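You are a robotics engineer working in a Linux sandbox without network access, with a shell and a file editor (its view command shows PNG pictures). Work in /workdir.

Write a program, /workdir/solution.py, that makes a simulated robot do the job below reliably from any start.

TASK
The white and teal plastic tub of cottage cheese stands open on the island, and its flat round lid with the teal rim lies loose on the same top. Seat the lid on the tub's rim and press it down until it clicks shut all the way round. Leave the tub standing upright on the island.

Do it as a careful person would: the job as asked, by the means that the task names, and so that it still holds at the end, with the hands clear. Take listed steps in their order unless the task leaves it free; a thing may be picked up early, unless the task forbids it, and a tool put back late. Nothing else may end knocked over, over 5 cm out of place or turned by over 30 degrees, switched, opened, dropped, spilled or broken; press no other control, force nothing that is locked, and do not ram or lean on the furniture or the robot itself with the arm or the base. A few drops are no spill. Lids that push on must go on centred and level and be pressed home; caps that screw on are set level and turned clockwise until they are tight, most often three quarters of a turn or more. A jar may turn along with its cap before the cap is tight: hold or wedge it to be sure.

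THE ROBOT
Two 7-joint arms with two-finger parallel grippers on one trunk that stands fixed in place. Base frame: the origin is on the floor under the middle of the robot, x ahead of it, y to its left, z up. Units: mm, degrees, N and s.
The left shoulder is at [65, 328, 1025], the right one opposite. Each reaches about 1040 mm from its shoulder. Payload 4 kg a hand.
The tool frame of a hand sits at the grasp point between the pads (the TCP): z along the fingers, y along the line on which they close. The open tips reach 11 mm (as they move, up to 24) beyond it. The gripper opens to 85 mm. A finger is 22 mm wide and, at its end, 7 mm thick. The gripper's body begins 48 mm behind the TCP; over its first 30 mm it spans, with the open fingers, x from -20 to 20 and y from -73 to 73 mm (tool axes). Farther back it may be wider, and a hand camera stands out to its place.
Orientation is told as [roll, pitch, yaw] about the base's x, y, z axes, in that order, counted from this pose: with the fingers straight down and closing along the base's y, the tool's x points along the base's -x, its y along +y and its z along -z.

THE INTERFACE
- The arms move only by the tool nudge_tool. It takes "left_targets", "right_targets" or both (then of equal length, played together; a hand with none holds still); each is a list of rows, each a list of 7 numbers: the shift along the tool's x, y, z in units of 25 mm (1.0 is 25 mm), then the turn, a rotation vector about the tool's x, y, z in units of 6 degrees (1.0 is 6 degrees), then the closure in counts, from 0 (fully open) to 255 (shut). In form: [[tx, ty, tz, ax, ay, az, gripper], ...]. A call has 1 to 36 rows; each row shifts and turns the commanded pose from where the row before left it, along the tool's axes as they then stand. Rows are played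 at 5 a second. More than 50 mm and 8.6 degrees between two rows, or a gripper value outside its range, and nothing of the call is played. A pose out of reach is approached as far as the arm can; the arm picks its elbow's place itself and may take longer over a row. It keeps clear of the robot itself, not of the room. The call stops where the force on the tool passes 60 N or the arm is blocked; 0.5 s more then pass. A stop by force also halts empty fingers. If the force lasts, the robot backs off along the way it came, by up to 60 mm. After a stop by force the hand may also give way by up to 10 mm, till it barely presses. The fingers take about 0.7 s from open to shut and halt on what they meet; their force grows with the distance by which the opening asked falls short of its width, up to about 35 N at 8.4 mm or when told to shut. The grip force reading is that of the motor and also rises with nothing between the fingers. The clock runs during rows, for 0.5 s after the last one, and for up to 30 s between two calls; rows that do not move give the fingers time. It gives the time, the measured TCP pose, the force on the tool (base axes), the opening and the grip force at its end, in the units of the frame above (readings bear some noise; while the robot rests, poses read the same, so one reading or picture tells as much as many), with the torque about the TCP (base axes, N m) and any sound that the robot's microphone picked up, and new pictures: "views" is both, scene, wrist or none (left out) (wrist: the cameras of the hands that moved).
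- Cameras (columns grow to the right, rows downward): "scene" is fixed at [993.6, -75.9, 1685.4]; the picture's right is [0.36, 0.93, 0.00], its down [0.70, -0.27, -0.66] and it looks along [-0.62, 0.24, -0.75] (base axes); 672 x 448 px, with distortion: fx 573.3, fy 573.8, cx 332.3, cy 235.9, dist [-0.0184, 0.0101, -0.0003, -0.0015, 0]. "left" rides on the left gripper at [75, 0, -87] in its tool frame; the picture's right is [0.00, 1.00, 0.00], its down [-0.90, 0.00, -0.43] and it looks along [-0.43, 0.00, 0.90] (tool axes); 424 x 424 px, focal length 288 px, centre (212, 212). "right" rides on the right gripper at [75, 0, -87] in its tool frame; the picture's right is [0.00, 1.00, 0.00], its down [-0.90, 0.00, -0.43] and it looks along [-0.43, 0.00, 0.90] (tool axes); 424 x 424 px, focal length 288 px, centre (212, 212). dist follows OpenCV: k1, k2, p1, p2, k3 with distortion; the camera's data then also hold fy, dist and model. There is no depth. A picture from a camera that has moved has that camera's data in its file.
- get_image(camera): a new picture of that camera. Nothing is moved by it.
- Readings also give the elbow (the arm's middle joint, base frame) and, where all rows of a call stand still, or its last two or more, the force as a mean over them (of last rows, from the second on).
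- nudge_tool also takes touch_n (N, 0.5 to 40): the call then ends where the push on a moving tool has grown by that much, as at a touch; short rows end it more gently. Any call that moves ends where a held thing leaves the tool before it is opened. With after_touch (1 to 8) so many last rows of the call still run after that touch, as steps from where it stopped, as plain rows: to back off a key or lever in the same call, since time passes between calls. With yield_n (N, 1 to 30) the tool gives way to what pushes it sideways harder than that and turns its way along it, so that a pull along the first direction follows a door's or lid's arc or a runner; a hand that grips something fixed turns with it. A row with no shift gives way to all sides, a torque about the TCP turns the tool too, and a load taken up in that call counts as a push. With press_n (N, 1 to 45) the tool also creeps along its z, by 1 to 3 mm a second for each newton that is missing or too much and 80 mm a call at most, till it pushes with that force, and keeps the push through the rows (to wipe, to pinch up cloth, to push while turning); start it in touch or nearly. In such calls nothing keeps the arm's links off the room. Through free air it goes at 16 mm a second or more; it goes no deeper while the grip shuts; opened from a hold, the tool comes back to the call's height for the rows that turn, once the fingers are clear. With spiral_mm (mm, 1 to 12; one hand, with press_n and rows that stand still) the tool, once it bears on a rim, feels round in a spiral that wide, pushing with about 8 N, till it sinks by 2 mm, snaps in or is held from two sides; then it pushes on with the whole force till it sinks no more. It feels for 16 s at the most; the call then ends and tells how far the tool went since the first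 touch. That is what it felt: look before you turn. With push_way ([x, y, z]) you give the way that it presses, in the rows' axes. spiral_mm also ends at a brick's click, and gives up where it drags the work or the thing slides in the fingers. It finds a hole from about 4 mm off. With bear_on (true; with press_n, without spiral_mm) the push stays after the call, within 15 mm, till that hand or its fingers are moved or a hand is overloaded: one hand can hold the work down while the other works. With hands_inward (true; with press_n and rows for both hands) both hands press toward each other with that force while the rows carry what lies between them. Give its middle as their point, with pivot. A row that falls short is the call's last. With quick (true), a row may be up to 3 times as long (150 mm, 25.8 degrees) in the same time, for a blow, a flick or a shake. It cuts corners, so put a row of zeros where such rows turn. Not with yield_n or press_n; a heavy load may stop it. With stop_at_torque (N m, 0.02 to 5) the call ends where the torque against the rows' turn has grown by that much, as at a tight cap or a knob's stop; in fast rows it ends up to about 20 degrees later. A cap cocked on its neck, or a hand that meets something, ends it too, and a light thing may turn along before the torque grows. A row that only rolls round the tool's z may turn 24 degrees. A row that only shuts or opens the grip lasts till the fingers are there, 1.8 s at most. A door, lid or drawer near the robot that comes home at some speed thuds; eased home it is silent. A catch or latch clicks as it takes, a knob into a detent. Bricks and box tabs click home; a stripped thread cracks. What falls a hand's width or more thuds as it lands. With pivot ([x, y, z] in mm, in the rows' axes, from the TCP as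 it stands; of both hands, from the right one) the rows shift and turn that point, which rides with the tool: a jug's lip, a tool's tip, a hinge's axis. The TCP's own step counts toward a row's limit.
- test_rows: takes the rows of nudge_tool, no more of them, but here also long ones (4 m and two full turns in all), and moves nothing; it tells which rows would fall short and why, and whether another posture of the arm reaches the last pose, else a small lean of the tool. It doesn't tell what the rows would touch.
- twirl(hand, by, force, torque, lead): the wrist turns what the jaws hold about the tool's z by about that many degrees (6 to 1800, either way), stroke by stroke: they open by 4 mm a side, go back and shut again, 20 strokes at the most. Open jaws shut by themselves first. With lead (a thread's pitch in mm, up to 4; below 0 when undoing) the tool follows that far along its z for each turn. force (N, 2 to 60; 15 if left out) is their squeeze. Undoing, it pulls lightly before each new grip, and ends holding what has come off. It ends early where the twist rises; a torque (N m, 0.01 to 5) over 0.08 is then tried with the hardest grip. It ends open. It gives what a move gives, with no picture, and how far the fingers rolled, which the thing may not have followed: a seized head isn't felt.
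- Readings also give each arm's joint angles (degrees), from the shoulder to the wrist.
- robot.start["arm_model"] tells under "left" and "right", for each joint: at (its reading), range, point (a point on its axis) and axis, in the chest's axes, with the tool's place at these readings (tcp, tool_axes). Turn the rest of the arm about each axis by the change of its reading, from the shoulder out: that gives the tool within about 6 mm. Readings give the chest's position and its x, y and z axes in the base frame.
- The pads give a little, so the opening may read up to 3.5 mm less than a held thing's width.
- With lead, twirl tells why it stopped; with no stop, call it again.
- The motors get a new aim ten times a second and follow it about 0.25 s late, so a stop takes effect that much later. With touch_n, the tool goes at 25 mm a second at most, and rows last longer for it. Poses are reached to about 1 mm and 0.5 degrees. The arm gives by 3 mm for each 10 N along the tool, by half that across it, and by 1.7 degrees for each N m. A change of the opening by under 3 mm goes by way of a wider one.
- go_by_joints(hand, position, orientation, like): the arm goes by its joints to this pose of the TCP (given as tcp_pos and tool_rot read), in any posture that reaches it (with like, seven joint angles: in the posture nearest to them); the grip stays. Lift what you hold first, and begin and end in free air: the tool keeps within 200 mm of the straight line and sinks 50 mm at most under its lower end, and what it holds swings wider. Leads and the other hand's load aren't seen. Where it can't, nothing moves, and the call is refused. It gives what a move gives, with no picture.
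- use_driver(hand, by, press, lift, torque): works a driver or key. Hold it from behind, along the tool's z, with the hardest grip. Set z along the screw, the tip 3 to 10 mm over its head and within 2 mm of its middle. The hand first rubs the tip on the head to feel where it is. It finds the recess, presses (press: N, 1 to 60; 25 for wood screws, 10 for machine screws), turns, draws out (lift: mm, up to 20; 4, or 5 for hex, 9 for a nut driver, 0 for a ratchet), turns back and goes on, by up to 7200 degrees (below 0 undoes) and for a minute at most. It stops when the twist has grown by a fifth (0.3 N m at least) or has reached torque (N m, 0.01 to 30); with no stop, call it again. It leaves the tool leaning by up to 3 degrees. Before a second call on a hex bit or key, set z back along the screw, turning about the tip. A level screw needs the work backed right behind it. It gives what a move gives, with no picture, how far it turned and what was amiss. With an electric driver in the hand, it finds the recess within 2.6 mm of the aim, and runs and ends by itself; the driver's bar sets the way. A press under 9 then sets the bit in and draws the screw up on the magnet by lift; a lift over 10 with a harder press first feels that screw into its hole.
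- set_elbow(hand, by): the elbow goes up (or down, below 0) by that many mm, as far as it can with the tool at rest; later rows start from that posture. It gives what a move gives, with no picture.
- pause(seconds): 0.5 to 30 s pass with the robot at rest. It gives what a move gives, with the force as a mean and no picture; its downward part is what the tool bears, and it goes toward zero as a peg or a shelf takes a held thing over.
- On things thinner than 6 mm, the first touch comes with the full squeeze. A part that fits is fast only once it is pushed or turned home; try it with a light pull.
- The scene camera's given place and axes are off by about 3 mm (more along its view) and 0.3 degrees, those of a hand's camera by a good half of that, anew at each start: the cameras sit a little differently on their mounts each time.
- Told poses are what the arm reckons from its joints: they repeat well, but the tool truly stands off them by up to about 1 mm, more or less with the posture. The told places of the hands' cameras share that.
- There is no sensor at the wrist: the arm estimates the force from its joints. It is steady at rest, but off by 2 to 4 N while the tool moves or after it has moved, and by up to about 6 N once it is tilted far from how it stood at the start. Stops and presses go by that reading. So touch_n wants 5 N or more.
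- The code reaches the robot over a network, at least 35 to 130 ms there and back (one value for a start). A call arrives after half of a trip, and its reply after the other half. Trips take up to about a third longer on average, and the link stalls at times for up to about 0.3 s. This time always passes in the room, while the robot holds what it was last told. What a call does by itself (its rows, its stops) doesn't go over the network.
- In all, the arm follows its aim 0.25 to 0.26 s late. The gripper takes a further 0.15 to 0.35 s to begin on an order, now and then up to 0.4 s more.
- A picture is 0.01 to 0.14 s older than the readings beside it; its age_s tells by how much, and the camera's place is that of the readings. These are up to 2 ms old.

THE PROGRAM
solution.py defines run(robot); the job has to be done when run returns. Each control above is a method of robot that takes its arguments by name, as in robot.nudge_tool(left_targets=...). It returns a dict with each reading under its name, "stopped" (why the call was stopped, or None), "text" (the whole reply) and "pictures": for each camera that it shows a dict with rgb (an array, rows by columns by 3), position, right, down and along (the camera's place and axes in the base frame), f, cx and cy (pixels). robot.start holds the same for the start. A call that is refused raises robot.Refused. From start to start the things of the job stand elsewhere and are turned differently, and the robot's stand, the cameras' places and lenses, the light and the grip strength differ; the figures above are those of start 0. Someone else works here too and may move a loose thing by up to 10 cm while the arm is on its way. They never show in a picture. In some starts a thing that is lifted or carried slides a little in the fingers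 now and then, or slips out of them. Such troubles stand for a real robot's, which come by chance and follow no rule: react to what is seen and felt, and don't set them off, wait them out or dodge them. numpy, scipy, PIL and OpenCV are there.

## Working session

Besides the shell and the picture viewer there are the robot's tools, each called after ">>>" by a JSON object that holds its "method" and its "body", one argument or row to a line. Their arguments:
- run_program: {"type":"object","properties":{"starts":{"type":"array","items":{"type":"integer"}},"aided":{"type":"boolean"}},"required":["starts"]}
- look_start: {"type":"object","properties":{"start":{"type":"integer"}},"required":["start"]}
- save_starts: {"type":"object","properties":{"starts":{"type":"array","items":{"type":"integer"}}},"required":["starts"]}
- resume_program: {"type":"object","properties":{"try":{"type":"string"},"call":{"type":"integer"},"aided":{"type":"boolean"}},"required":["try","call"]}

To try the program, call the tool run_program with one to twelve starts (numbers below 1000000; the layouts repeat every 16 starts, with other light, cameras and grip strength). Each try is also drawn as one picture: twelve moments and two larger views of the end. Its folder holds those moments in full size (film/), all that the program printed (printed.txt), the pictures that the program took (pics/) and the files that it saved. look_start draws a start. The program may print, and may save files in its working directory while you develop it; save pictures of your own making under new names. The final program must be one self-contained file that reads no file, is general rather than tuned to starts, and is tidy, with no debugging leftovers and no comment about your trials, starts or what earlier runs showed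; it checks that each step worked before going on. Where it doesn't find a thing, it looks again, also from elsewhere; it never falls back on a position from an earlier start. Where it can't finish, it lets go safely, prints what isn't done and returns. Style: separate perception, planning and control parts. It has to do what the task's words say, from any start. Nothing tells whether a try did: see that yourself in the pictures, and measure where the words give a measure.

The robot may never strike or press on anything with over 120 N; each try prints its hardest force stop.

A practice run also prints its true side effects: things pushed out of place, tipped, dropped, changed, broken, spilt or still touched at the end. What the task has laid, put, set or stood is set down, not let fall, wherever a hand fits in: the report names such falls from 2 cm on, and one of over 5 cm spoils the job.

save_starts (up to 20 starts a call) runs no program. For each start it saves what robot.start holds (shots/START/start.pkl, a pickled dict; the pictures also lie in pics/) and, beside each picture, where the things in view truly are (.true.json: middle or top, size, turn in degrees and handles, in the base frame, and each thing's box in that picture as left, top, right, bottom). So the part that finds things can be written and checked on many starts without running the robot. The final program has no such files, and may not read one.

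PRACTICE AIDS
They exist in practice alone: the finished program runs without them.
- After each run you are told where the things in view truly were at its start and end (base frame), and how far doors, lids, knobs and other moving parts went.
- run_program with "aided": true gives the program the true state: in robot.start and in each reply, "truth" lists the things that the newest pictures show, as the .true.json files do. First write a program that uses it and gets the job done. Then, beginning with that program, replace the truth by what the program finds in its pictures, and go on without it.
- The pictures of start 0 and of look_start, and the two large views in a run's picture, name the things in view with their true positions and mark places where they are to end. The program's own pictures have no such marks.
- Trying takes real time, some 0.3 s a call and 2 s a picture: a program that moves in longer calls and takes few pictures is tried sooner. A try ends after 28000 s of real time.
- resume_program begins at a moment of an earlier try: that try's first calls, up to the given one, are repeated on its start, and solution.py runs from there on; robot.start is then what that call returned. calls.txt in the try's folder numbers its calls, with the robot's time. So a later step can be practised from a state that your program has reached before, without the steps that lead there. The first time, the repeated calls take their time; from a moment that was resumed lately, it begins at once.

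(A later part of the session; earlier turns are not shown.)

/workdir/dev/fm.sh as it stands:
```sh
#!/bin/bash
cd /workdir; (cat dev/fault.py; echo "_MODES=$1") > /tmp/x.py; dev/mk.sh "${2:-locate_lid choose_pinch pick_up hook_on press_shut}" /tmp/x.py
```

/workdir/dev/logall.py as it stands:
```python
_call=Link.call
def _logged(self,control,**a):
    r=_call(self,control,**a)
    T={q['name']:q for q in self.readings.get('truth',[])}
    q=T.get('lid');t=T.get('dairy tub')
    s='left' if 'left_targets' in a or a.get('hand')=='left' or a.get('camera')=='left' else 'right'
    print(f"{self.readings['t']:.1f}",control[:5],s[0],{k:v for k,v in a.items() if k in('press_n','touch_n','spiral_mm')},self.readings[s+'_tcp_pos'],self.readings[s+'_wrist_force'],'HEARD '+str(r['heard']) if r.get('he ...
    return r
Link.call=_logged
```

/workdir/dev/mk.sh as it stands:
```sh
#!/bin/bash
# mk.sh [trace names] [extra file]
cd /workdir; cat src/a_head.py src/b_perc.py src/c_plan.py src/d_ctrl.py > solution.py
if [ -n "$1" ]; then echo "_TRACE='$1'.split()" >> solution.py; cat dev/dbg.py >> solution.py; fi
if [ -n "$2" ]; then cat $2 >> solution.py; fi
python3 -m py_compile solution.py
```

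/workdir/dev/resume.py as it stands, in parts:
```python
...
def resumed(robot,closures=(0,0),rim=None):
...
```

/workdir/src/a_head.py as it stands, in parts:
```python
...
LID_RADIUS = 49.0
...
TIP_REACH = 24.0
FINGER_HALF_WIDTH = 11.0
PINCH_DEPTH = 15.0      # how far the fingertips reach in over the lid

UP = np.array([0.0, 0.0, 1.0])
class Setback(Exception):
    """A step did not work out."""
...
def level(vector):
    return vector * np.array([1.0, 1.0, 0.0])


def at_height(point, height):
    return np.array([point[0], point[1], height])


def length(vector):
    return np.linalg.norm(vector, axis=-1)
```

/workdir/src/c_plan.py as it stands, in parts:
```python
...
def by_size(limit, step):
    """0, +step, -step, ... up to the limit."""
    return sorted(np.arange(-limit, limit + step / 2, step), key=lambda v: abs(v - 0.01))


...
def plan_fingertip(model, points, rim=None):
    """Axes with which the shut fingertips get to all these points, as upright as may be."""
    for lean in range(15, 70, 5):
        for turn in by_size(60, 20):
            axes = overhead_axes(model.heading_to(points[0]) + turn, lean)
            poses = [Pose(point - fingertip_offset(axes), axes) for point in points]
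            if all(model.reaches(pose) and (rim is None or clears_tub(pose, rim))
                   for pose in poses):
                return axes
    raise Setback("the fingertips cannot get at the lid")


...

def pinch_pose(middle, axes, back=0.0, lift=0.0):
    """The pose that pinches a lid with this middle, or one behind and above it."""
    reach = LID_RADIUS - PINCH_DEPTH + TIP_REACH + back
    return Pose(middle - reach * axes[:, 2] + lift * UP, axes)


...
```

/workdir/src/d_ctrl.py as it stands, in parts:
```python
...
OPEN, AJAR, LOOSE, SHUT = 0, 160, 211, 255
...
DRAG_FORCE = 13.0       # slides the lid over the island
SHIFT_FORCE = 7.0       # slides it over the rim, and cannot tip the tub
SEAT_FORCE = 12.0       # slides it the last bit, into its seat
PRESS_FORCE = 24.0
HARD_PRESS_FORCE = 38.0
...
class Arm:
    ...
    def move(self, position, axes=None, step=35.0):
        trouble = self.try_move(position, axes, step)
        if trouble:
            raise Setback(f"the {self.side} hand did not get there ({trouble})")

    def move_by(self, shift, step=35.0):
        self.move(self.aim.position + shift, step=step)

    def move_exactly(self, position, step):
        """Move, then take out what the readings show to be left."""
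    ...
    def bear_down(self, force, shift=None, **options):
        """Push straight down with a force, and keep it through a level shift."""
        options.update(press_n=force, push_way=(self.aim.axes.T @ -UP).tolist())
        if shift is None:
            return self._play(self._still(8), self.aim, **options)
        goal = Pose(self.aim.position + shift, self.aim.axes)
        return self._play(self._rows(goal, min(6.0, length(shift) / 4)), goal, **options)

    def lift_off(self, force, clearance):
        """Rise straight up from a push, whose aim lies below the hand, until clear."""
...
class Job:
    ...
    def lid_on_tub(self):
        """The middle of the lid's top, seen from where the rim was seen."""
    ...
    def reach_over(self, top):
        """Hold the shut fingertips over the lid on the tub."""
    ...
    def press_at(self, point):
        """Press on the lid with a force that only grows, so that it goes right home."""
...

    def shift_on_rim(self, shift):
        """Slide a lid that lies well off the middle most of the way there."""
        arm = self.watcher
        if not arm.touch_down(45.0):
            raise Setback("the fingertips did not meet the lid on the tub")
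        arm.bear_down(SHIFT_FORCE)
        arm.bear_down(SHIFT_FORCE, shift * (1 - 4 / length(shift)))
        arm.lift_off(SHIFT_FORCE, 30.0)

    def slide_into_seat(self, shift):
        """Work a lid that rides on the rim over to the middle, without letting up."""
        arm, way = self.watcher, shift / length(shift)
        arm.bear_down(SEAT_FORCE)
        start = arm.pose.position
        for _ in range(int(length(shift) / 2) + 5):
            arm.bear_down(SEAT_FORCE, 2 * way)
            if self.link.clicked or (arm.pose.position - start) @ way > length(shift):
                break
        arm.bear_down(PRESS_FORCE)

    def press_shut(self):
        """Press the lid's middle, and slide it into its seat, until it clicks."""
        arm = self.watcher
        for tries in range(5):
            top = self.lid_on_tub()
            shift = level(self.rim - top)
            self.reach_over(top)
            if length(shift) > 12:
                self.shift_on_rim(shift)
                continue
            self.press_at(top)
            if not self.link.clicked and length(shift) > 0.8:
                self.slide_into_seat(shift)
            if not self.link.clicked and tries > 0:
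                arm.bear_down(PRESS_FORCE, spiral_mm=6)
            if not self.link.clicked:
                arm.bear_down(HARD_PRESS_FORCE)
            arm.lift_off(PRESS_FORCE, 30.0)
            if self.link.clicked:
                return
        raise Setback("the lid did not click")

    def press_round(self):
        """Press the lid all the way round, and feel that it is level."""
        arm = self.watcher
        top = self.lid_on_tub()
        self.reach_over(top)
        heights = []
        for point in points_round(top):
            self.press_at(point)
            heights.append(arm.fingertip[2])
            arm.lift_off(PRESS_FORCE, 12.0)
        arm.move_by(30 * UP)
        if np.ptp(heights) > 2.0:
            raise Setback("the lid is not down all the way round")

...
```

>>> {"method": "run_program", "body": {
  "starts": [0,1,2,3,4,5,6,7,8,9,10,11],
  "aided": true
}}

```text
start 0: the program ran to its end; ended at 242 s after 144 calls; force stops 0; side effects: none; picture: runs/035_start0/film.png
truly, at the start (base frame, mm): dairy tub middle [709.0, 247.0, 969.0], turned 84.0 degrees; lid middle [643.0, -64.0, 919.0], turned -45.0 degrees
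truly, at the end (base frame, mm): dairy tub middle [709.0, 247.0, 969.0], turned 84.0 degrees; lid middle [709.0, 247.0, 1022.0], turned 127.0 degrees
truly, parts that move: island cupboard right door turns from 0 (shut) to 95 (open) degrees: 0 at the start, 0 to 0 on the way, 0 at the end
MODE 0 drop
17 locate_lid (array([645.8, -65.1, 925.9]), True) tub[709, 247, 969]t0 lid[643, -64, 919]t0
17 choose_pinch ('right', 78, [627.0, -141.0, 921.0], 45, 1) tub[709, 247, 969]t0 lid[643, -64, 919]t0
86 pick_up None tub[709, 247, 969]t0 lid[696, -70, 1083]t1
   INJECT drop tub[709, 247, 969]t0 lid[681, -85, 919]t180
Setback: the lid has slipped out of the fingers.
116 locate_lid (array([683.2, -86.3, 923.5]), False) tub[709, 247, 969]t0 lid[681, -85, 919]t180
116 choose_pinch ('right', 77, [629.0, -141.0, 919.0], 45, 1) tub[709, 247, 969]t0 lid[681, -85, 919]t180
173 pick_up None tub[709, 247, 969]t0 lid[699, -73, 1082]t2
191 hook_on [ 15.  45. -40. 107. -10. -49. -57.] tub[709, 247, 969]t0 lid[708, 247, 1023]t0
   heard snap 201.7 {'press_n': 24.0}
204 press_shut None tub[709, 247, 969]t0 lid[709, 247, 1022]t0
The lid is shut all round and the tub stands on the island.

start 1: the program ran to its end; ended at 222 s after 136 calls; force stops 0; side effects: none; picture: runs/035_start1/film.png
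truly, at the start (base frame, mm): dairy tub middle [498.0, 258.0, 969.0], turned -131.0 degrees; lid middle [679.0, -99.0, 919.0], turned -45.0 degrees
truly, at the end (base frame, mm): dairy tub middle [498.0, 257.0, 969.0], turned -131.0 degrees; lid middle [498.0, 257.0, 1022.0], turned -37.0 degrees
truly, parts that move: island cupboard right door turns from 0 (shut) to 95 (open) degrees: 0 at the start, 0 to 0 on the way, 0 at the end
MODE 1 flip
18 locate_lid (array([ 678.4, -101.4,  916.5]), True) tub[498, 258, 969]t0 lid[679, -99, 919]t0
18 choose_pinch ('right', 64, [633.0, -147.0, 912.0], 45, 1) tub[498, 258, 969]t0 lid[679, -99, 919]t0
64 pick_up None tub[498, 258, 969]t0 lid[709, -69, 1083]t1
   INJECT drop tub[498, 258, 969]t0 lid[697, -82, 919]t180
Setback: the lid has slipped out of the fingers.
100 locate_lid (array([696.8, -84.2, 922.6]), False) tub[498, 258, 969]t0 lid[697, -82, 919]t180
100 choose_pinch ('right', 87, [635.0, -145.0, 918.0], 45, 1) tub[498, 258, 969]t0 lid[697, -82, 919]t180
156 pick_up None tub[498, 258, 969]t0 lid[708, -76, 1081]t2
174 hook_on [ 19.  37. -48. 132. -10. -65. -60.] tub[498, 258, 969]t0 lid[498, 258, 1023]t0
   heard snap 183.1 {'press_n': 24.0}
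185 press_shut None tub[498, 258, 969]t0 lid[498, 258, 1022]t0
The lid is shut all round and the tub stands on the island.

start 2: the program ran to its end; ended at 243 s after 145 calls; force stops 0; side effects: none; picture: runs/035_start2/film.png
truly, at the start (base frame, mm): dairy tub middle [479.0, 175.0, 969.0], turned 15.0 degrees; lid middle [643.0, -63.0, 919.0], turned -45.0 degrees
truly, at the end (base frame, mm): dairy tub middle [479.0, 175.0, 969.0], turned 15.0 degrees; lid middle [479.0, 175.0, 1022.0], turned 152.0 degrees
truly, parts that move: island cupboard right door turns from 0 (shut) to 95 (open) degrees: 0 at the start, 0 to 0 on the way, 0 at the end
MODE 2 beside
18 locate_lid (array([643.1, -61.4, 923.1]), True) tub[479, 175, 969]t0 lid[643, -63, 919]t0
18 choose_pinch ('right', 78, [624.0, -137.0, 918.0], 45, 1) tub[479, 175, 969]t0 lid[643, -63, 919]t0
83 pick_up None tub[479, 175, 969]t0 lid[695, -68, 1081]t2
   INJECT drop tub[479, 175, 969]t0 lid[539, 47, 919]t180
!! 92.4 hook_on the lid has slipped out of the fingers tub[479, 175, 969]t0 lid[539, 47, 919]t180
Setback: the lid has slipped out of the fingers.
109 locate_lid (array([539.6,  45.1, 922.9]), False) tub[479, 175, 969]t0 lid[539, 47, 919]t180
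109 choose_pinch ('right', 135, [549.0, -59.0, 918.0], 61, 1) tub[479, 175, 969]t0 lid[539, 47, 919]t180
176 pick_up None tub[479, 175, 969]t0 lid[601, 29, 1080]t3
192 hook_on [-16.  34. -48. 132.  49. -46. -90.] tub[479, 175, 969]t0 lid[479, 175, 1023]t0
   heard snap 201.2 {'press_n': 24.0}
203 press_shut None tub[479, 175, 969]t0 lid[479, 175, 1022]t0
The lid is shut all round and the tub stands on the island.

start 3: the program ran to its end; ended at 573 s after 289 calls; force stops 0; side effects: none; picture: runs/035_start3/film.png
truly, at the start (base frame, mm): dairy tub middle [545.0, 59.0, 969.0], turned -99.0 degrees; lid middle [679.0, -99.0, 919.0], turned -45.0 degrees
truly, at the end (base frame, mm): dairy tub middle [510.0, 28.0, 969.0], turned -95.0 degrees; lid middle [596.0, 72.0, 919.0], turned -102.0 degrees
truly, parts that move: island cupboard right door turns from 0 (shut) to 95 (open) degrees: 0 at the start, 0 to 0 on the way, 0 at the end
MODE 3 over 18 0
17 locate_lid (array([675.8, -98.9, 926. ]), True) tub[545, 59, 969]t0 lid[679, -99, 919]t0
17 choose_pinch ('right', 67, [629.0, -146.0, 921.0], 45, 1) tub[545, 59, 969]t0 lid[679, -99, 919]t0
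68 pick_up None tub[545, 59, 969]t0 lid[707, -70, 1083]t1
   INJECT drop tub[545, 58, 969]t0 lid[557, 79, 1025]t10
!! 77.3 hook_on the lid has slipped out of the fingers tub[545, 58, 969]t0 lid[557, 79, 1025]t10
Setback: the lid has slipped out of the fingers.
95 locate_lid (array([ 558. ,   80.4, 1026.9]), True) tub[545, 58, 969]t0 lid[557, 79, 1025]t10
   >> TUB MOVED [545.0, 58.0, 969.0] [537.  45. 969.] 107.8
!! 296.8 press_shut the lid did not click tub[533, 40, 969]t0 lid[545, 56, 1026]t9
Setback: the lid did not click.
304 locate_lid (array([ 545.1,   56.9, 1026.9]), True) tub[533, 40, 969]t0 lid[545, 56, 1026]t9
   >> TUB MOVED [526.0, 38.0, 969.0] [510.  28. 969.] 475.2
!! 475.2 press_shut the fingertips did not meet the lid on the tub tub[510, 28, 969]t0 lid[548, 60, 963]t98
Setback: the fingertips did not meet the lid on the tub.
483 locate_lid (array([596.7,  72.8, 922.6]), False) tub[510, 28, 969]t0 lid[596, 72, 919]t180
483 choose_pinch ('right', 381, [761.0, -272.0, 918.0], 45, 1) tub[510, 28, 969]t0 lid[596, 72, 919]t180
Setback: the fingertips cannot get at the lid.
507 locate_lid (array([596.8,  72.9, 922.6]), False) tub[510, 28, 969]t0 lid[596, 72, 919]t180
530 choose_pinch ('right', 383, [762.0, -273.0, 918.0], 45, 1) tub[510, 28, 969]t0 lid[596, 72, 919]t180
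Setback: the fingertips cannot get at the lid.
545 locate_lid (array([596.8,  72.6, 922.6]), False) tub[510, 28, 969]t0 lid[596, 72, 919]t180
568 choose_pinch ('right', 383, [762.0, -273.0, 918.0], 45, 1) tub[510, 28, 969]t0 lid[596, 72, 919]t180
Setback: the fingertips cannot get at the lid.
Not done: the lid is not shut on the tub.

start 4: the program ran to its end; ended at 465 s after 248 calls; force stops 0; side effects: none; picture: runs/035_start4/film.png
truly, at the start (base frame, mm): dairy tub middle [774.0, 223.0, 969.0], turned -83.0 degrees; lid middle [679.0, -169.0, 919.0], turned -45.0 degrees
truly, at the end (base frame, mm): dairy tub middle [810.0, 247.0, 969.0], turned -90.0 degrees; lid middle [810.0, 247.0, 1022.0], turned 154.0 degrees; large paddle board middle [1008.0, 556.0, 922.0], turned -99.0 degrees
truly, parts that move: island cupboard right door turns from 0 (shut) to 95 (open) degrees: 0 at the start, 0 to 0 on the way, 0 at the end
MODE 4 over -12 15
18 locate_lid (array([ 678.7, -166.4,  922.3]), True) tub[774, 223, 969]t0 lid[679, -169, 919]t0
18 choose_pinch ('right', 65, [633.0, -213.0, 918.0], 46, 1) tub[774, 223, 969]t0 lid[679, -169, 919]t0
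66 pick_up None tub[774, 223, 969]t0 lid[705, -141, 1068]t20
   INJECT drop tub[772, 224, 969]t0 lid[745, 207, 1024]t11
!! 77.4 hook_on the lid has slipped out of the fingers tub[772, 224, 969]t0 lid[745, 207, 1024]t11
Setback: the lid has slipped out of the fingers.
!! 83.5 locate_lid go_by_joints was refused: it found no way there; nothing moved tub[772, 224, 969]t0 lid[745, 207, 1024]t11
Setback: go_by_joints was refused: it found no way there; nothing moved.
95 locate_lid (array([ 747. ,  208.6, 1026.8]), True) tub[772, 224, 969]t0 lid[745, 207, 1024]t11
   >> TUB MOVED [772.0, 224.0, 969.0] [793. 235. 969.] 108.4
   stop 154.9 stopped in row 8 (left hand): the arm was blocked; the commanded pose is now the measured one
   stop 200.2 stopped in row 8 (left hand): the arm was blocked; the commanded pose is now the measured one
   stop 248.6 stopped in row 8 (left hand): the arm was blocked; the commanded pose is now the measured one
!! 254.2 press_shut the lid does not lie on the tub tub[810, 247, 969]t0 lid[679, 167, 919]t180
Setback: the lid does not lie on the tub.
258 locate_lid (array([680. , 168.2, 922.5]), False) tub[810, 247, 969]t0 lid[679, 167, 919]t180
258 choose_pinch ('right', 384, [614.0, -209.0, 918.0], 49, 1) tub[810, 247, 969]t0 lid[679, 167, 919]t180
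378 pick_up None tub[810, 247, 969]t0 lid[682, -121, 1082]t2
398 hook_on [ 26.  44. -18.  88.  -8. -28. -72.] tub[810, 247, 969]t0 lid[815, 249, 1026]t6
   heard snap 418.7 {'press_n': 12.0}
423 press_shut None tub[810, 247, 969]t0 lid[810, 247, 1022]t0
The lid is shut all round and the tub stands on the island.

start 5: the program ran to its end; ended at 158 s after 103 calls; force stops 0; side effects: none; picture: runs/035_start5/film.png
truly, at the start (base frame, mm): dairy tub middle [637.0, 131.0, 969.0], turned -118.0 degrees; lid middle [714.0, -134.0, 919.0], turned -45.0 degrees
truly, at the end (base frame, mm): dairy tub middle [637.0, 131.0, 969.0], turned -118.0 degrees; lid middle [637.0, 131.0, 1022.0], turned -52.0 degrees
truly, parts that move: island cupboard right door turns from 0 (shut) to 95 (open) degrees: 0 at the start, 0 to 0 on the way, 0 at the end
MODE 5 rim
18 locate_lid (array([ 715.9, -134.5,  922.8]), True) tub[637, 131, 969]t0 lid[714, -134, 919]t0
18 choose_pinch ('right', 66, [670.0, -182.0, 918.0], 45, 1) tub[637, 131, 969]t0 lid[714, -134, 919]t0
67 pick_up None tub[637, 131, 969]t0 lid[743, -105, 1082]t1
   INJECT rim
105 hook_on [ 29.  28. -11. 131.  -1. -59.  95.] tub[637, 131, 969]t0 lid[637, 131, 1023]t0
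   heard snap 115.5 {'press_n': 24.0}
117 press_shut None tub[637, 131, 969]t0 lid[637, 131, 1022]t0
The lid is shut all round and the tub stands on the island.

start 6: the program ran to its end; ended at 184 s after 113 calls; force stops 0; side effects: none; picture: runs/035_start6/film.png
truly, at the start (base frame, mm): dairy tub middle [544.0, 95.0, 969.0], turned -35.0 degrees; lid middle [679.0, -170.0, 919.0], turned -45.0 degrees
truly, at the end (base frame, mm): dairy tub middle [545.0, 94.0, 969.0], turned -35.0 degrees; lid middle [545.0, 94.0, 1022.0], turned -31.0 degrees
truly, parts that move: island cupboard right door turns from 0 (shut) to 95 (open) degrees: 0 at the start, 0 to 0 on the way, 0 at the end
MODE 6 lid
18 locate_lid (array([ 680. , -171.3,  920.6]), True) tub[544, 95, 969]t0 lid[679, -170, 919]t0
18 choose_pinch ('right', 64, [635.0, -217.0, 916.0], 45, 1) tub[544, 95, 969]t0 lid[679, -170, 919]t0
   INJECT lid
!! 57.4 pick_up the lid is no longer at the edge tub[544, 95, 969]t0 lid[637, -211, 919]t0
Setback: the lid is no longer at the edge.
79 locate_lid (array([ 638.3, -213. ,  923. ]), True) tub[544, 95, 969]t0 lid[637, -211, 919]t0
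79 choose_pinch ('right', 4, [635.0, -216.0, 918.0], 45, 1) tub[544, 95, 969]t0 lid[637, -211, 919]t0
108 pick_up None tub[544, 95, 969]t0 lid[707, -140, 1082]t1
126 hook_on [ -3.  25. -15. 134.  58. -61.  75.] tub[544, 95, 969]t0 lid[546, 97, 1026]t4
   heard snap 141.1 {'press_n': 12.0}
145 press_shut None tub[545, 94, 969]t0 lid[545, 94, 1022]t0
The lid is shut all round and the tub stands on the island.

start 7: the program ran to its end; ended at 316 s after 183 calls; force stops 0; side effects: none; picture: runs/035_start7/film.png
truly, at the start (base frame, mm): dairy tub middle [737.0, 262.0, 969.0], turned -162.0 degrees
truly, at the end (base frame, mm): dairy tub middle [737.0, 262.0, 969.0], turned -162.0 degrees; lid middle [737.0, 262.0, 1022.0], turned 158.0 degrees
truly, parts that move: island cupboard right door turns from 0 (shut) to 95 (open) degrees: 0 at the start, 0 to 0 on the way, 0 at the end
MODE 7 sag 205
18 locate_lid (array([ 714.8, -134.2,  922. ]), True) tub[737, 262, 969]t0 lid[714, -134, 919]t0
18 choose_pinch ('right', 67, [668.0, -182.0, 917.0], 45, 1) tub[737, 262, 969]t0 lid[714, -134, 919]t0
86 pick_up None tub[737, 262, 969]t0 lid[738, -110, 1083]t1
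   heard thud 88.1 {}
   INJECT sag 0.0 tub[737, 262, 969]t0 lid[724, -122, 919]t180
Setback: the lid has slipped out of the fingers.
112 locate_lid (array([ 724.6, -121.8,  922.1]), False) tub[737, 262, 969]t0 lid[724, -122, 919]t180
112 choose_pinch ('right', 79, [669.0, -178.0, 917.0], 45, 1) tub[737, 262, 969]t0 lid[724, -122, 919]t180
   heard thud 170.6 {}
   stop 170.6 stopped in row 12 (right hand): the held thing left the tool; the commanded pose is now the measured one
!! 170.6 pick_up the right hand did not get there (stopped in row 12 (right hand): the held thing left the tool; the commanded pose is now the measured one) tub[737, 262, 969]t0 lid[638, -73, 928]t169
Setback: the right hand did not get there (stopped in row 12 (right hand): the held thing left the tool; the commanded pose is now the measured one).
192 locate_lid (array([638.5, -70. , 922.1]), False) tub[737, 262, 969]t0 lid[638, -70, 919]t180
192 choose_pinch ('right', 69, [627.0, -138.0, 917.0], 45, 1) tub[737, 262, 969]t0 lid[638, -70, 919]t180
248 pick_up None tub[737, 262, 969]t0 lid[700, -69, 1081]t3
266 hook_on [ 17.  47. -38. 101. -10. -46. -56.] tub[737, 262, 969]t0 lid[736, 262, 1023]t0
   heard snap 275.5 {'press_n': 24.0}
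277 press_shut None tub[737, 262, 969]t0 lid[737, 262, 1022]t0
The lid is shut all round and the tub stands on the island.

start 8: the program ran to its end; ended at 385 s after 240 calls; force stops 0; side effects: none; picture: runs/035_start8/film.png
truly, at the start (base frame, mm): dairy tub middle [701.0, -67.0, 969.0], turned 176.0 degrees; lid middle [410.0, 50.0, 919.0], turned -90.0 degrees
truly, at the end (base frame, mm): dairy tub middle [701.0, -67.0, 969.0], turned 176.0 degrees
MODE 8 left
17 locate_lid (array([409.1,  49.2, 923.1]), True) tub[701, -67, 969]t0 lid[410, 50, 919]t0
!! 73.8 choose_pinch found no edge where a hand can pinch the lid tub[701, -67, 969]t0 lid[410, 50, 919]t0
Setback: found no edge where a hand can pinch the lid.
82 locate_lid (array([408.8,  49.2, 923.1]), True) tub[701, -67, 969]t0 lid[410, 50, 919]t0
!! 138.0 choose_pinch found no edge where a hand can pinch the lid tub[701, -67, 969]t0 lid[410, 50, 919]t0
Setback: found no edge where a hand can pinch the lid.
147 locate_lid (array([408.6,  49.3, 923.1]), True) tub[701, -67, 969]t0 lid[410, 50, 919]t0
!! 200.0 choose_pinch found no edge where a hand can pinch the lid tub[701, -67, 969]t0 lid[410, 50, 919]t0
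Setback: found no edge where a hand can pinch the lid.
208 locate_lid (array([408.7,  48.9, 923.1]), True) tub[701, -67, 969]t0 lid[410, 50, 919]t0
!! 260.7 choose_pinch found no edge where a hand can pinch the lid tub[701, -67, 969]t0 lid[410, 50, 919]t0
Setback: found no edge where a hand can pinch the lid.
269 locate_lid (array([408.9,  49. , 923.1]), True) tub[701, -67, 969]t0 lid[410, 50, 919]t0
!! 321.6 choose_pinch found no edge where a hand can pinch the lid tub[701, -67, 969]t0 lid[410, 50, 919]t0
Setback: found no edge where a hand can pinch the lid.
329 locate_lid (array([408.6,  49.1, 923.1]), True) tub[701, -67, 969]t0 lid[410, 50, 919]t0
!! 384.6 choose_pinch found no edge where a hand can pinch the lid tub[701, -67, 969]t0 lid[410, 50, 919]t0
Setback: found no edge where a hand can pinch the lid.
Not done: the lid is not shut on the tub.

start 9: the program ran to its end; ended at 95 s after 71 calls; force stops 0; side effects: none; picture: runs/035_start9/film.png
truly, at the start (base frame, mm): dairy tub middle [778.0, -21.0, 969.0], turned 123.0 degrees; lid middle [679.0, -99.0, 919.0], turned -45.0 degrees
truly, at the end (base frame, mm): dairy tub middle [778.0, -21.0, 969.0], turned 123.0 degrees; lid middle [644.0, -135.0, 919.0], turned -45.0 degrees
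truly, parts that move: island cupboard right door turns from 0 (shut) to 95 (open) degrees: 0 at the start, 0 to 0 on the way, 0 at the end
MODE 9 never
17 locate_lid (array([678.6, -99.2, 923.7]), True) tub[778, -21, 969]t0 lid[679, -99, 919]t0
17 choose_pinch ('right', 69, [630.0, -148.0, 919.0], 45, 1) tub[778, -21, 969]t0 lid[679, -99, 919]t0
66 pick_up None tub[778, -21, 969]t0 lid[666, -111, 1083]t0
!! 68.4 hook_on injected tub[778, -21, 969]t0 lid[702, -105, 1064]t13
Setback: injected.
!! 71.1 hook_on injected tub[778, -21, 969]t0 lid[703, -105, 1068]t10
Setback: injected.
!! 74.2 hook_on injected tub[778, -21, 969]t0 lid[703, -105, 1069]t9
Setback: injected.
!! 76.9 hook_on injected tub[778, -21, 969]t0 lid[703, -105, 1068]t10
Setback: injected.
!! 79.7 hook_on injected tub[778, -21, 969]t0 lid[703, -104, 1069]t9
Setback: injected.
!! 82.3 hook_on injected tub[778, -21, 969]t0 lid[703, -105, 1067]t11
Setback: injected.
Not done: the lid is not shut on the tub.

start 10: the program ran to its end; ended at 179 s after 105 calls; force stops 0; side effects: none; picture: runs/035_start10/film.png
truly, at the start (base frame, mm): dairy tub middle [452.0, 398.0, 969.0], turned -171.0 degrees; lid middle [679.0, -99.0, 919.0], turned -45.0 degrees
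truly, at the end (base frame, mm): dairy tub middle [452.0, 398.0, 969.0], turned -171.0 degrees; lid middle [452.0, 398.0, 1022.0], turned -31.0 degrees
truly, parts that move: island cupboard right door turns from 0 (shut) to 95 (open) degrees: 0 at the start, 0 to 0 on the way, 0 at the end
MODE 10 blind 5
49 locate_lid (array([679.7, -98.1, 922.7]), True) tub[452, 398, 969]t0 lid[679, -99, 919]t0
49 choose_pinch ('right', 66, [634.0, -146.0, 918.0], 46, 1) tub[452, 398, 969]t0 lid[679, -99, 919]t0
101 pick_up None tub[452, 398, 969]t0 lid[708, -70, 1081]t2
120 hook_on [ 51.  34. -15. 115.  -3. -49. 100.] tub[452, 398, 969]t0 lid[454, 401, 1026]t4
   heard snap 139.3 {'press_n': 24.0}
141 press_shut None tub[452, 398, 969]t0 lid[452, 398, 1022]t0
The lid is shut all round and the tub stands on the island.

start 11: the program ran to its end; ended at 265 s after 153 calls; force stops 0; side effects: none; picture: runs/035_start11/film.png
truly, at the start (base frame, mm): dairy tub middle [593.0, 104.0, 969.0], turned -79.0 degrees; lid middle [643.0, -134.0, 919.0], turned -45.0 degrees
truly, at the end (base frame, mm): dairy tub middle [594.0, 104.0, 969.0], turned -79.0 degrees; lid middle [594.0, 104.0, 1022.0], turned 136.0 degrees
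truly, parts that move: island cupboard right door turns from 0 (shut) to 95 (open) degrees: 0 at the start, 0 to 0 on the way, 0 at the end
MODE 11 sag 195
18 locate_lid (array([ 643.9, -135.2,  924.8]), True) tub[593, 104, 969]t0 lid[643, -134, 919]t0
18 choose_pinch ('right', 69, [611.0, -196.0, 920.0], 45, 1) tub[593, 104, 969]t0 lid[643, -134, 919]t0
88 pick_up None tub[593, 104, 969]t0 lid[682, -126, 1082]t1
   heard thud 90.7 {}
   INJECT sag 0.0 tub[593, 104, 969]t0 lid[651, -159, 919]t180
Setback: the lid has slipped out of the fingers.
117 locate_lid (array([ 651.3, -160. ,  923.2]), False) tub[593, 104, 969]t0 lid[651, -159, 919]t180
117 choose_pinch ('right', 51, [615.0, -196.0, 918.0], 45, 1) tub[593, 104, 969]t0 lid[651, -159, 919]t180
194 pick_up None tub[593, 104, 969]t0 lid[691, -123, 1082]t2
213 hook_on [ -9.  29. -41. 135.  21. -52. -79.] tub[593, 104, 969]t0 lid[595, 105, 1026]t4
   heard snap 223.6 {'press_n': 24.0}
225 press_shut None tub[593, 104, 969]t0 lid[593, 104, 1022]t0
The lid is shut all round and the tub stands on the island.
```

```bash
cd /workdir && awk '$2>76 && $2<112' runs/035_start3/calls.txt | tr '\n' ';'; echo; awk '$2>76 && $2<112' runs/035_start4/calls.txt | tr '\n' ';'; echo; awk '$2>140 && $2<160' runs/035_start4/calls.txt | tr '\n' ';'; echo;  awk '$2>80 && $2<90' runs/034_start26/calls.txt | tr '\n' ';'; cat dev/x12.py
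```

```text
42 77.3 s nudge_tool;43 77.4 s get_image;44 79.8 s nudge_tool;45 81.6 s nudge_tool;46 82.4 s nudge_tool;47 82.5 s get_image;48 82.6 s get_image;49 83.7 s nudge_tool;50 90.6 s go_by_joints;51 93.3 s nudge_tool;52 93.4 s get_image;53 95.2 s nudge_tool;54 95.3 s get_image;55 96.1 s nudge_tool;56 96.2 s get_image;57 99.0 s nudge_tool;58 100.6 s nudge_tool;59 100.7 s get_image;60 104.2 s nudge_tool;61 106.5 s nudge_tool;62 107.8 s nudge_tool;63 109.2 s nudge_tool;64 110.4 s nudge_tool;
42 77.4 s nudge_tool;43 77.5 s get_image;44 79.7 s nudge_tool;45 81.5 s nudge_tool;46 82.3 s nudge_tool;47 82.4 s get_image;48 82.5 s get_image;49 83.5 s nudge_tool;50 85.4 s nudge_tool;51 85.5 s get_image;52 85.6 s get_image;53 90.9 s go_by_joints;54 92.9 s nudge_tool;55 92.9 s get_image;56 94.9 s nudge_tool;57 95.0 s get_image;58 96.0 s nudge_tool;59 96.0 s get_image;60 98.9 s nudge_tool;61 100.6 s nudge_tool;62 100.8 s get_image;63 104.7 s nudge_tool;64 106.8 s nudge_tool;65 108.4 s nudge_tool;66 109.8 s nudge_tool;67 111.2 s nudge_tool;
84 152.3 s nudge_tool;85 154.9 s nudge_tool;86 156.7 s nudge_tool;87 157.9 s nudge_tool;
48 81.4 s nudge_tool;49 82.9 s nudge_tool;50 83.7 s nudge_tool;51 83.7 s get_image;52 86.5 s nudge_tool;53 88.1 s nudge_tool;54 88.1 s get_image;55 88.9 s nudge_tool;def run(robot):
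    job=resumed(robot,(LOOSE,OPEN),[708.1,250.6,1023.3])
    job.press_shut();job.press_round();job.lid_on_tub()
```

```bash
cd /workdir && python3 - <<'E'
p='src/a_head.py';s=open(p).read()
s=s.replace("FINGER_HALF_WIDTH = 11.0\n","FINGER_HALF_WIDTH = 11.0\nFINGER_THICKNESS = 7.0\n")
open(p,'w').write(s)
p='src/c_plan.py';s=open(p).read()
s=s.replace('''def pinch_pose(''','''def nudge_end(axes, rim, way):
    """Where the hand is once the side of its shut fingertips has pushed the lid to the middle."""
    across, sideways = np.abs(way @ axes[:, :2])
    bulge = FINGER_HALF_WIDTH * across / axes[2, 2] ** 2 + FINGER_THICKNESS * sideways
    return rim - (LID_RADIUS + bulge + 1.0) * way - (TIP_REACH - 11) * axes[:, 2]


def pinch_pose(''')
s=s.replace('''    for lean in range(15, 70, 5):
        for turn in by_size(60, 20):''','''    for lean in (*range(15, 70, 5), -15):
        for turn in by_size(80, 20):''')
open(p,'w').write(s)
p='src/d_ctrl.py';s=open(p).read()
a=s.index("    def shift_on_rim");b=s.index("    def slide_into_seat")
s=s[:a]+'''    def nudge_to_middle(self, shift):
        """Push a lid that lies well off the middle over the rim, by its edge."""
        arm, way = self.watcher, shift / length(shift)
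        end = nudge_end(arm.aim.axes, self.rim, way)
        start = end - (length(shift) + 9) * way
        arm.move(at_height(start, arm.aim.position[2]), step=20.0)
        arm.move_exactly(start, step=8.0)
        arm.move(arm.aim.position + end - start, step=2.0)
        arm.move_by(-8 * way, step=8.0)
        arm.move_by(50 * UP, step=15.0)

'''+s[b:]
s=s.replace("self.shift_on_rim(shift)","self.nudge_to_middle(shift)")
s=s.replace("SHIFT_FORCE = 7.0       # slides it over the rim, and cannot tip the tub\n","")
s=s.replace("SEAT_FORCE = 12.0       # slides it the last bit, into its seat","SEAT_FORCE = 12.0       # slides it into its seat on the rim")
open(p,'w').write(s)
E
cat > dev/x14.py <<'E'
def run(robot):
    job=resumed(robot,(SHUT,OPEN),RIM)
    job.press_shut();job.lid_on_tub()
E
(cat dev/resume.py dev/logall.py; echo "RIM=[545.,58.5,1022.5]"; cat dev/x14.py) > /tmp/x.py; dev/mk.sh "lid_on_tub" /tmp/x.py
```

```text
(no output)
```

>>> {"method": "resume_program", "body": {
  "try": "runs/035_start3",
  "call": 54,
  "aided": true
}}

```text
start 3: the program ran to its end; ended at 131 s after 23 calls; force stops 0; side effects: none; picture: runs/036_start3/film.png
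truly, at the start (base frame, mm): dairy tub middle [545.0, 59.0, 969.0], turned -99.0 degrees; lid middle [679.0, -99.0, 919.0], turned -45.0 degrees
truly, at the end (base frame, mm): dairy tub middle [544.0, 56.0, 969.0], turned -99.0 degrees; lid middle [544.0, 56.0, 1022.0], turned -25.0 degrees
truly, parts that move: island cupboard right door turns from 0 (shut) to 95 (open) degrees: 0 at the start, 0 to 0 on the way, 0 at the end
  ([557.0, 79.0, 1025.0], 10, [1011.0, 1039.0]) ([545.0, 58.0], 0) 
102.9 nudge l {} [588.8, 139.2, 1078.6] [-0.9, -2.4, -0.7]  ([557.0, 79.0, 1025.0], 10, [1011.0, 1039.0]) ([545.0, 58.0], 0) 
104.7 nudge l {} [588.8, 139.3, 1035.1] [-0.1, -1.0, -0.9]  ([557.0, 79.0, 1025.0], 10, [1011.0, 1039.0]) ([545.0, 58.0], 0) 
108.9 nudge l {} [572.5, 110.0, 1036.0] [1.2, 2.5, 0.2]  ([544.0, 56.0, 1024.0], 1, [1019.0, 1029.0]) ([545.0, 58.0], 1) 
109.9 nudge l {} [575.5, 116.1, 1034.6] [0.2, 0.1, -0.8]  ([544.0, 56.0, 1023.0], 0, [1019.0, 1028.0]) ([544.0, 56.0], 0) 
111.3 nudge l {} [575.5, 115.7, 1085.4] [-0.9, -0.7, -1.3]  ([544.0, 56.0, 1023.0], 0, [1019.0, 1028.0]) ([544.0, 56.0], 0) 
112.5 nudge l {} [519.0, 73.7, 1161.3] [-0.2, -0.2, -2.7]  ([544.0, 56.0, 1023.0], 0, [1019.0, 1028.0]) ([544.0, 56.0], 0) 
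115.1 nudge l {} [518.8, 73.3, 1161.8] [-0.4, -0.1, -2.4]  ([544.0, 56.0, 1023.0], 0, [1019.0, 1028.0]) ([544.0, 56.0], 0) 
115.1 get_i l {} [518.8, 73.3, 1161.8] [-0.4, -0.1, -2.4]  ([544.0, 56.0, 1023.0], 0, [1019.0, 1028.0]) ([544.0, 56.0], 0) 
115 lid_on_tub [-0.8 -1.4  5.3] tub[544, 56, 969]t0 lid[544, 56, 1023]t0
117.8 nudge l {} [519.0, 74.0, 1161.0] [-0.7, -1.2, -1.7]  ([544.0, 56.0, 1023.0], 0, [1019.0, 1028.0]) ([544.0, 56.0], 0) 
119.3 nudge l {} [548.5, 54.7, 1078.5] [-0.1, -0.5, -0.1]  ([544.0, 56.0, 1023.0], 0, [1019.0, 1028.0]) ([544.0, 56.0], 0) 
119.3 get_i l {} [548.5, 54.7, 1078.5] [-0.1, -0.5, -0.1]  ([544.0, 56.0, 1023.0], 0, [1019.0, 1028.0]) ([544.0, 56.0], 0) 
120.2 nudge l {} [548.5, 55.0, 1063.7] [0.6, 0.1, -0.2]  ([544.0, 56.0, 1023.0], 0, [1019.0, 1028.0]) ([544.0, 56.0], 0) 
121.8 nudge l {} [548.7, 54.6, 1054.0] [0.2, 0.6, 4.1]  ([544.0, 56.0, 1023.0], 0, [1019.0, 1028.0]) ([544.0, 56.0], 0) 
   heard snap 124.0 {'press_n': 24.0}
124.0 nudge l {'press_n': 24.0} [548.8, 55.0, 1052.7] [-3.0, 3.4, 23.7] HEARD snap ([544.0, 56.0, 1022.0], 0, [1017.0, 1027.0]) ([544.0, 56.0], 0) 
125.8 nudge l {} [548.1, 54.9, 1092.4] [0.2, 0.1, -3.5]  ([544.0, 56.0, 1022.0], 0, [1017.0, 1027.0]) ([544.0, 56.0], 0) 
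127.7 nudge l {} [519.1, 73.0, 1161.3] [-0.5, 0.3, -2.4]  ([544.0, 56.0, 1022.0], 0, [1017.0, 1027.0]) ([544.0, 56.0], 0) 
130.5 nudge l {} [519.2, 73.1, 1161.1] [-0.7, 0.0, -2.0]  ([544.0, 56.0, 1022.0], 0, [1017.0, 1027.0]) ([544.0, 56.0], 0) 
130.5 get_i l {} [519.2, 73.1, 1161.1] [-0.7, 0.0, -2.0]  ([544.0, 56.0, 1022.0], 0, [1017.0, 1027.0]) ([544.0, 56.0], 0) 
130 lid_on_tub [-0.6 -1.   5.3] tub[544, 56, 969]t0 lid[544, 56, 1022]t0
```

```bash
cd /workdir && sed -i 's/(LID_RADIUS + bulge + 1.0) \* way/(LID_RADIUS + bulge) * way/' src/c_plan.py && python3 - <<'E'
p='/workdir/src/d_ctrl.py';s=open(p).read()
a=s.index("    def press_shut");b=s.index("    def press_round")
s=s[:a]+'''    def centre_lid(self, tolerance):
        """Nudge the lid till it lies this near the tub's middle. Gives its top."""
        for _ in range(3):
            top = self.lid_on_tub()
            shift = level(self.rim - top)
            if length(shift) < tolerance:
                return top
            self.reach_over(top)
            self.nudge_to_middle(shift)
            tolerance += 4.0
        raise Setback("the lid would not go to the middle of the tub")

    def press_shut(self):
        """Centre the lid and press its middle until it clicks."""
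        arm = self.watcher
        for tries in range(4):
            top = self.centre_lid(1.0)
            shift = level(self.rim - top)
            self.reach_over(top)
            self.press_at(top)
            if not self.link.clicked and length(shift) > 0.8:
                self.slide_into_seat(shift)
            if not self.link.clicked and tries > 0:
                arm.bear_down(PRESS_FORCE, spiral_mm=6)
            if not self.link.clicked:
                arm.bear_down(HARD_PRESS_FORCE)
            arm.lift_off(PRESS_FORCE, 30.0)
            if self.link.clicked:
                return
        raise Setback("the lid did not click")

'''+s[b:]
open(p,'w').write(s)
E
for s in 18 19 20 21 22 25 26; do t=$(grep -m1 hook_on runs/034_start$s/printed.txt | cut -d' ' -f1); echo $s $t $(grep -m1 locate_tub runs/034_start$s/printed.txt | cut -c1-40) $(awk -v t=$t '$2>t-0.6 && $2<t+1.2' runs/034_start$s/calls.txt | tr '\n' ';'); done
cat > dev/x14.py <<'E'
def run(robot):
    job=resumed(robot,(LOOSE,OPEN),None)
    tub=[q for q in robot.start['truth'] if q['name']=='lid'][0]['centre']
    job.rim=np.array(min(RIMS,key=lambda r:length(np.array(r[:2])-tub[:2])))
    job.press_shut();job.lid_on_tub()
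RIMS=[[479.3,174.8,1022.9],[545,59.4,1021.8],[773.9,223.4,1022.6],[637.2,130.6,1022.8],[544.5,94.3,1022.7],[777.5,-20.8,1022.9],[452.3,398.4,1022.7],[772,224,1022.5]]
E
(cat dev/resume.py dev/x14.py) > /tmp/x.py; dev/mk.sh "lid_on_tub nudge_to_middle press_at slide_into_seat" /tmp/x.py
```

```text
18 87 57 locate_tub [ 481.8 176.8 1022.9] tub 52 87.1 s nudge_tool;53 87.9 s nudge_tool;54 88.0 s get_image;
19 101 74 locate_tub [ 544.7 59.7 1021.8] tub 62 100.8 s nudge_tool;63 101.5 s nudge_tool;64 101.6 s get_image;
20 106 75 locate_tub [ 773.6 224.3 1022.6] tub 63 105.8 s nudge_tool;64 106.5 s nudge_tool;65 106.6 s get_image;
21 86 56 locate_tub [ 637.2 130. 1022.8] tub 51 85.5 s nudge_tool;52 86.3 s nudge_tool;53 86.4 s get_image;
22 95 59 locate_tub [ 544. 92.7 1022.7] tub 58 94.8 s nudge_tool;59 95.7 s nudge_tool;60 95.8 s get_image;
25 106 77 locate_tub [ 775.3 -20.4 1022.9] tub 63 106.1 s nudge_tool;64 106.9 s nudge_tool;65 107.0 s get_image;
26 83 54 locate_tub [ 452.9 398.7 1022.7] tub 49 82.9 s nudge_tool;50 83.7 s nudge_tool;51 83.7 s get_image;
```

>>> {"method": "resume_program", "body": {
  "try": "runs/034_start18",
  "call": 54,
  "aided": true
}}

```text
start 18: the program ran to its end; ended at 120 s after 23 calls; force stops 0; side effects: none; picture: runs/037_start18/film.png
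truly, at the start (base frame, mm): dairy tub middle [479.0, 175.0, 969.0], turned 15.0 degrees; lid middle [643.0, -64.0, 919.0], turned -45.0 degrees
truly, at the end (base frame, mm): dairy tub middle [478.0, 174.0, 969.0], turned 15.0 degrees; lid middle [478.0, 174.0, 1022.0], turned -19.0 degrees
truly, parts that move: island cupboard right door turns from 0 (shut) to 95 (open) degrees: 0 at the start, 0 to 0 on the way, 0 at the end
89 lid_on_tub [2.6 3.1 4.9] tub[479, 175, 969]t0 lid[479, 176, 1026]t4
101 nudge_to_middle None tub[478, 174, 969]t0 lid[478, 174, 1023]t0
105 lid_on_tub [2.3 1.2 4.9] tub[478, 174, 969]t0 lid[478, 174, 1023]t0
   heard snap 114.5 {'press_n': 24.0}
114 press_at (np.float64(1026.9), array([-3.3,  5.7, 23.9])) tub[479, 174, 969]t0 lid[479, 174, 1022]t0
120 lid_on_tub [2.5 1.5 4.9] tub[478, 174, 969]t0 lid[478, 174, 1022]t0
```

>>> {"method": "resume_program", "body": {
  "try": "runs/034_start20",
  "call": 65,
  "aided": true
}}

```text
start 20: the program ran to its end; ended at 139 s after 24 calls; force stops 0; side effects: none; picture: runs/038_start20/film.png
truly, at the start (base frame, mm): dairy tub middle [774.0, 223.0, 969.0], turned -83.0 degrees; lid middle [679.0, -170.0, 919.0], turned -45.0 degrees
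truly, at the end (base frame, mm): dairy tub middle [775.0, 223.0, 969.0], turned -83.0 degrees; lid middle [775.0, 223.0, 1022.0], turned -53.0 degrees; large paddle board middle [1008.0, 556.0, 922.0], turned -99.0 degrees
truly, parts that move: island cupboard right door turns from 0 (shut) to 95 (open) degrees: 0 at the start, 0 to 0 on the way, 0 at the end
107 lid_on_tub [3.2 3.  5.2] tub[775, 223, 969]t0 lid[777, 224, 1026]t4
120 nudge_to_middle None tub[774, 223, 969]t0 lid[774, 223, 1023]t0
124 lid_on_tub [0.2 1.1 5.2] tub[774, 223, 969]t0 lid[774, 223, 1023]t0
   heard snap 133.5 {'press_n': 24.0}
134 press_at (np.float64(1026.1), array([-3.8,  1.7, 23.5])) tub[775, 223, 969]t0 lid[775, 223, 1022]t0
139 lid_on_tub [0.6 1.1 5.2] tub[775, 223, 969]t0 lid[775, 223, 1022]t0
```

>>> {"method": "resume_program", "body": {
  "try": "runs/034_start25",
  "call": 65,
  "aided": true
}}

```text
start 25: the program ran to its end; ended at 142 s after 24 calls; force stops 0; side effects: none; picture: runs/039_start25/film.png
truly, at the start (base frame, mm): dairy tub middle [778.0, -21.0, 969.0], turned 123.0 degrees; lid middle [679.0, -99.0, 919.0], turned -45.0 degrees
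truly, at the end (base frame, mm): dairy tub middle [778.0, -21.0, 969.0], turned 123.0 degrees; lid middle [778.0, -21.0, 1022.0], turned -67.0 degrees
truly, parts that move: island cupboard right door turns from 0 (shut) to 95 (open) degrees: 0 at the start, 0 to 0 on the way, 0 at the end
108 lid_on_tub [1.2 1.4 4.9] tub[778, -21, 969]t0 lid[781, -20, 1027]t5
121 nudge_to_middle None tub[778, -21, 969]t0 lid[778, -22, 1023]t0
126 lid_on_tub [-2.3 -0.2  4.9] tub[778, -21, 969]t0 lid[778, -22, 1023]t0
   heard snap 136.2 {'press_n': 24.0}
136 press_at (np.float64(1026.0), array([-3.5,  2.7, 23.3])) tub[778, -21, 969]t0 lid[778, -21, 1022]t0
142 lid_on_tub [-2.1  0.4  4.9] tub[778, -21, 969]t0 lid[778, -21, 1022]t0
```

>>> {"method": "resume_program", "body": {
  "try": "runs/034_start26",
  "call": 51,
  "aided": true
}}

```text
start 26: the program ran to its end; ended at 117 s after 25 calls; force stops 0; side effects: none; picture: runs/040_start26/film.png
truly, at the start (base frame, mm): dairy tub middle [452.0, 398.0, 969.0], turned -171.0 degrees; lid middle [679.0, -99.0, 919.0], turned -45.0 degrees
truly, at the end (base frame, mm): dairy tub middle [452.0, 398.0, 969.0], turned -171.0 degrees; lid middle [452.0, 398.0, 1022.0], turned -30.0 degrees
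truly, parts that move: island cupboard right door turns from 0 (shut) to 95 (open) degrees: 0 at the start, 0 to 0 on the way, 0 at the end
84 lid_on_tub [3.2 8.1 5.1] tub[452, 398, 969]t0 lid[455, 406, 1026]t7
98 nudge_to_middle None tub[452, 398, 969]t0 lid[452, 398, 1023]t0
102 lid_on_tub [ 0.1 -0.   5.1] tub[452, 398, 969]t0 lid[452, 398, 1023]t0
   heard snap 111.0 {'press_n': 24.0}
111 press_at (np.float64(1026.4), array([-5.8,  0.6, 24.2])) tub[452, 398, 969]t0 lid[452, 398, 1022]t0
117 lid_on_tub [0.3 0.2 5.1] tub[452, 398, 969]t0 lid[452, 398, 1022]t0
```

>>> {"method": "resume_program", "body": {
  "try": "runs/035_start4",
  "call": 57,
  "aided": true
}}

```text
start 4: the program ran to its end; ended at 150 s after 39 calls; force stops 0; side effects: none; picture: runs/041_start4/film.png
truly, at the start (base frame, mm): dairy tub middle [774.0, 223.0, 969.0], turned -83.0 degrees; lid middle [679.0, -169.0, 919.0], turned -45.0 degrees
truly, at the end (base frame, mm): dairy tub middle [772.0, 224.0, 969.0], turned -87.0 degrees; lid middle [772.0, 224.0, 1022.0], turned -59.0 degrees; large paddle board middle [1008.0, 556.0, 922.0], turned -99.0 degrees
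truly, parts that move: island cupboard right door turns from 0 (shut) to 95 (open) degrees: 0 at the start, 0 to 0 on the way, 0 at the end
96 lid_on_tub [-25.7 -15.9   5.3] tub[772, 224, 969]t0 lid[745, 207, 1024]t11
113 nudge_to_middle None tub[772, 224, 969]t0 lid[764, 222, 1026]t7
117 lid_on_tub [-6.  -1.3  5.3] tub[772, 224, 969]t0 lid[764, 222, 1026]t7
131 nudge_to_middle None tub[772, 224, 969]t0 lid[772, 224, 1023]t0
135 lid_on_tub [1.3 0.9 5.3] tub[772, 224, 969]t0 lid[772, 224, 1023]t0
   heard snap 143.8 {'press_n': 24.0}
144 press_at (np.float64(1025.7), array([-4.4,  0.2, 22.6])) tub[772, 224, 969]t0 lid[772, 224, 1022]t0
150 lid_on_tub [1.  0.7 5.3] tub[772, 224, 969]t0 lid[772, 224, 1022]t0
```

```bash
cd /workdir && grep -n "def centre_lid" -A36 src/d_ctrl.py && grep -n "def nudge_to_middle" -A11 src/d_ctrl.py && grep -n "def nudge_end" -A6 src/c_plan.py && ls runs | tail -3 && dev/fm.sh "{0:'left',1:'left',2:'over 20 -10',3:'over 18 0',4:'over -12 15',5:'sag 214',6:'sag 211',7:'sag 217',8:'drop',9:'beside',10:'left',11:'over -15 -12'}" "choose_pinch pick_up hook_on nudge_to_middle press_shut"
```

```text
562:    def centre_lid(self, tolerance):
563-        """Nudge the lid till it lies this near the tub's middle. Gives its top."""
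564-        for _ in range(3):
565-            top = self.lid_on_tub()
566-            shift = level(self.rim - top)
567-            if length(shift) < tolerance:
568-                return top
569-            self.reach_over(top)
570-            self.nudge_to_middle(shift)
571-            tolerance += 4.0
572-        raise Setback("the lid would not go to the middle of the tub")
573-
574-    def press_shut(self):
575-        """Centre the lid and press its middle until it clicks."""
576-        arm = self.watcher
577-        for tries in range(4):
578-            top = self.centre_lid(1.0)
579-            shift = level(self.rim - top)
580-            self.reach_over(top)
581-            self.press_at(top)
582-            if not self.link.clicked and length(shift) > 0.8:
583-                self.slide_into_seat(shift)
584-            if not self.link.clicked and tries > 0:
585-                arm.bear_down(PRESS_FORCE, spiral_mm=6)
586-            if not self.link.clicked:
587-                arm.bear_down(HARD_PRESS_FORCE)
588-            arm.lift_off(PRESS_FORCE, 30.0)
589-            if self.link.clicked:
590-                return
591-        raise Setback("the lid did not click")
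592-
593-    def press_round(self):
594-        """Press the lid all the way round, and feel that it is level."""
595-        arm = self.watcher
596-        top = self.lid_on_tub()
597-        self.reach_over(top)
598-        heights = []
540:    def nudge_to_middle(self, shift):
541-        """Push a lid that lies well off the middle over the rim, by its edge."""
542-        arm, way = self.watcher, shift / length(shift)
543-        end = nudge_end(arm.aim.axes, self.rim, way)
544-        start = end - (length(shift) + 9) * way
545-        arm.move(at_height(start, arm.aim.position[2]), step=20.0)
546-        arm.move_exactly(start, step=8.0)
547-        arm.move(arm.aim.position + end - start, step=2.0)
548-        arm.move_by(-8 * way, step=8.0)
549-        arm.move_by(50 * UP, step=15.0)
550-
551-    def slide_into_seat(self, shift):
160:def nudge_end(axes, rim, way):
161-    """Where the hand is once the side of its shut fingertips has pushed the lid to the middle."""
162-    across, sideways = np.abs(way @ axes[:, :2])
163-    bulge = FINGER_HALF_WIDTH * across / axes[2, 2] ** 2 + FINGER_THICKNESS * sideways
164-    return rim - (LID_RADIUS + bulge) * way - (TIP_REACH - 11) * axes[:, 2]
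165-
166-
039_start25
040_start26
041_start4
```

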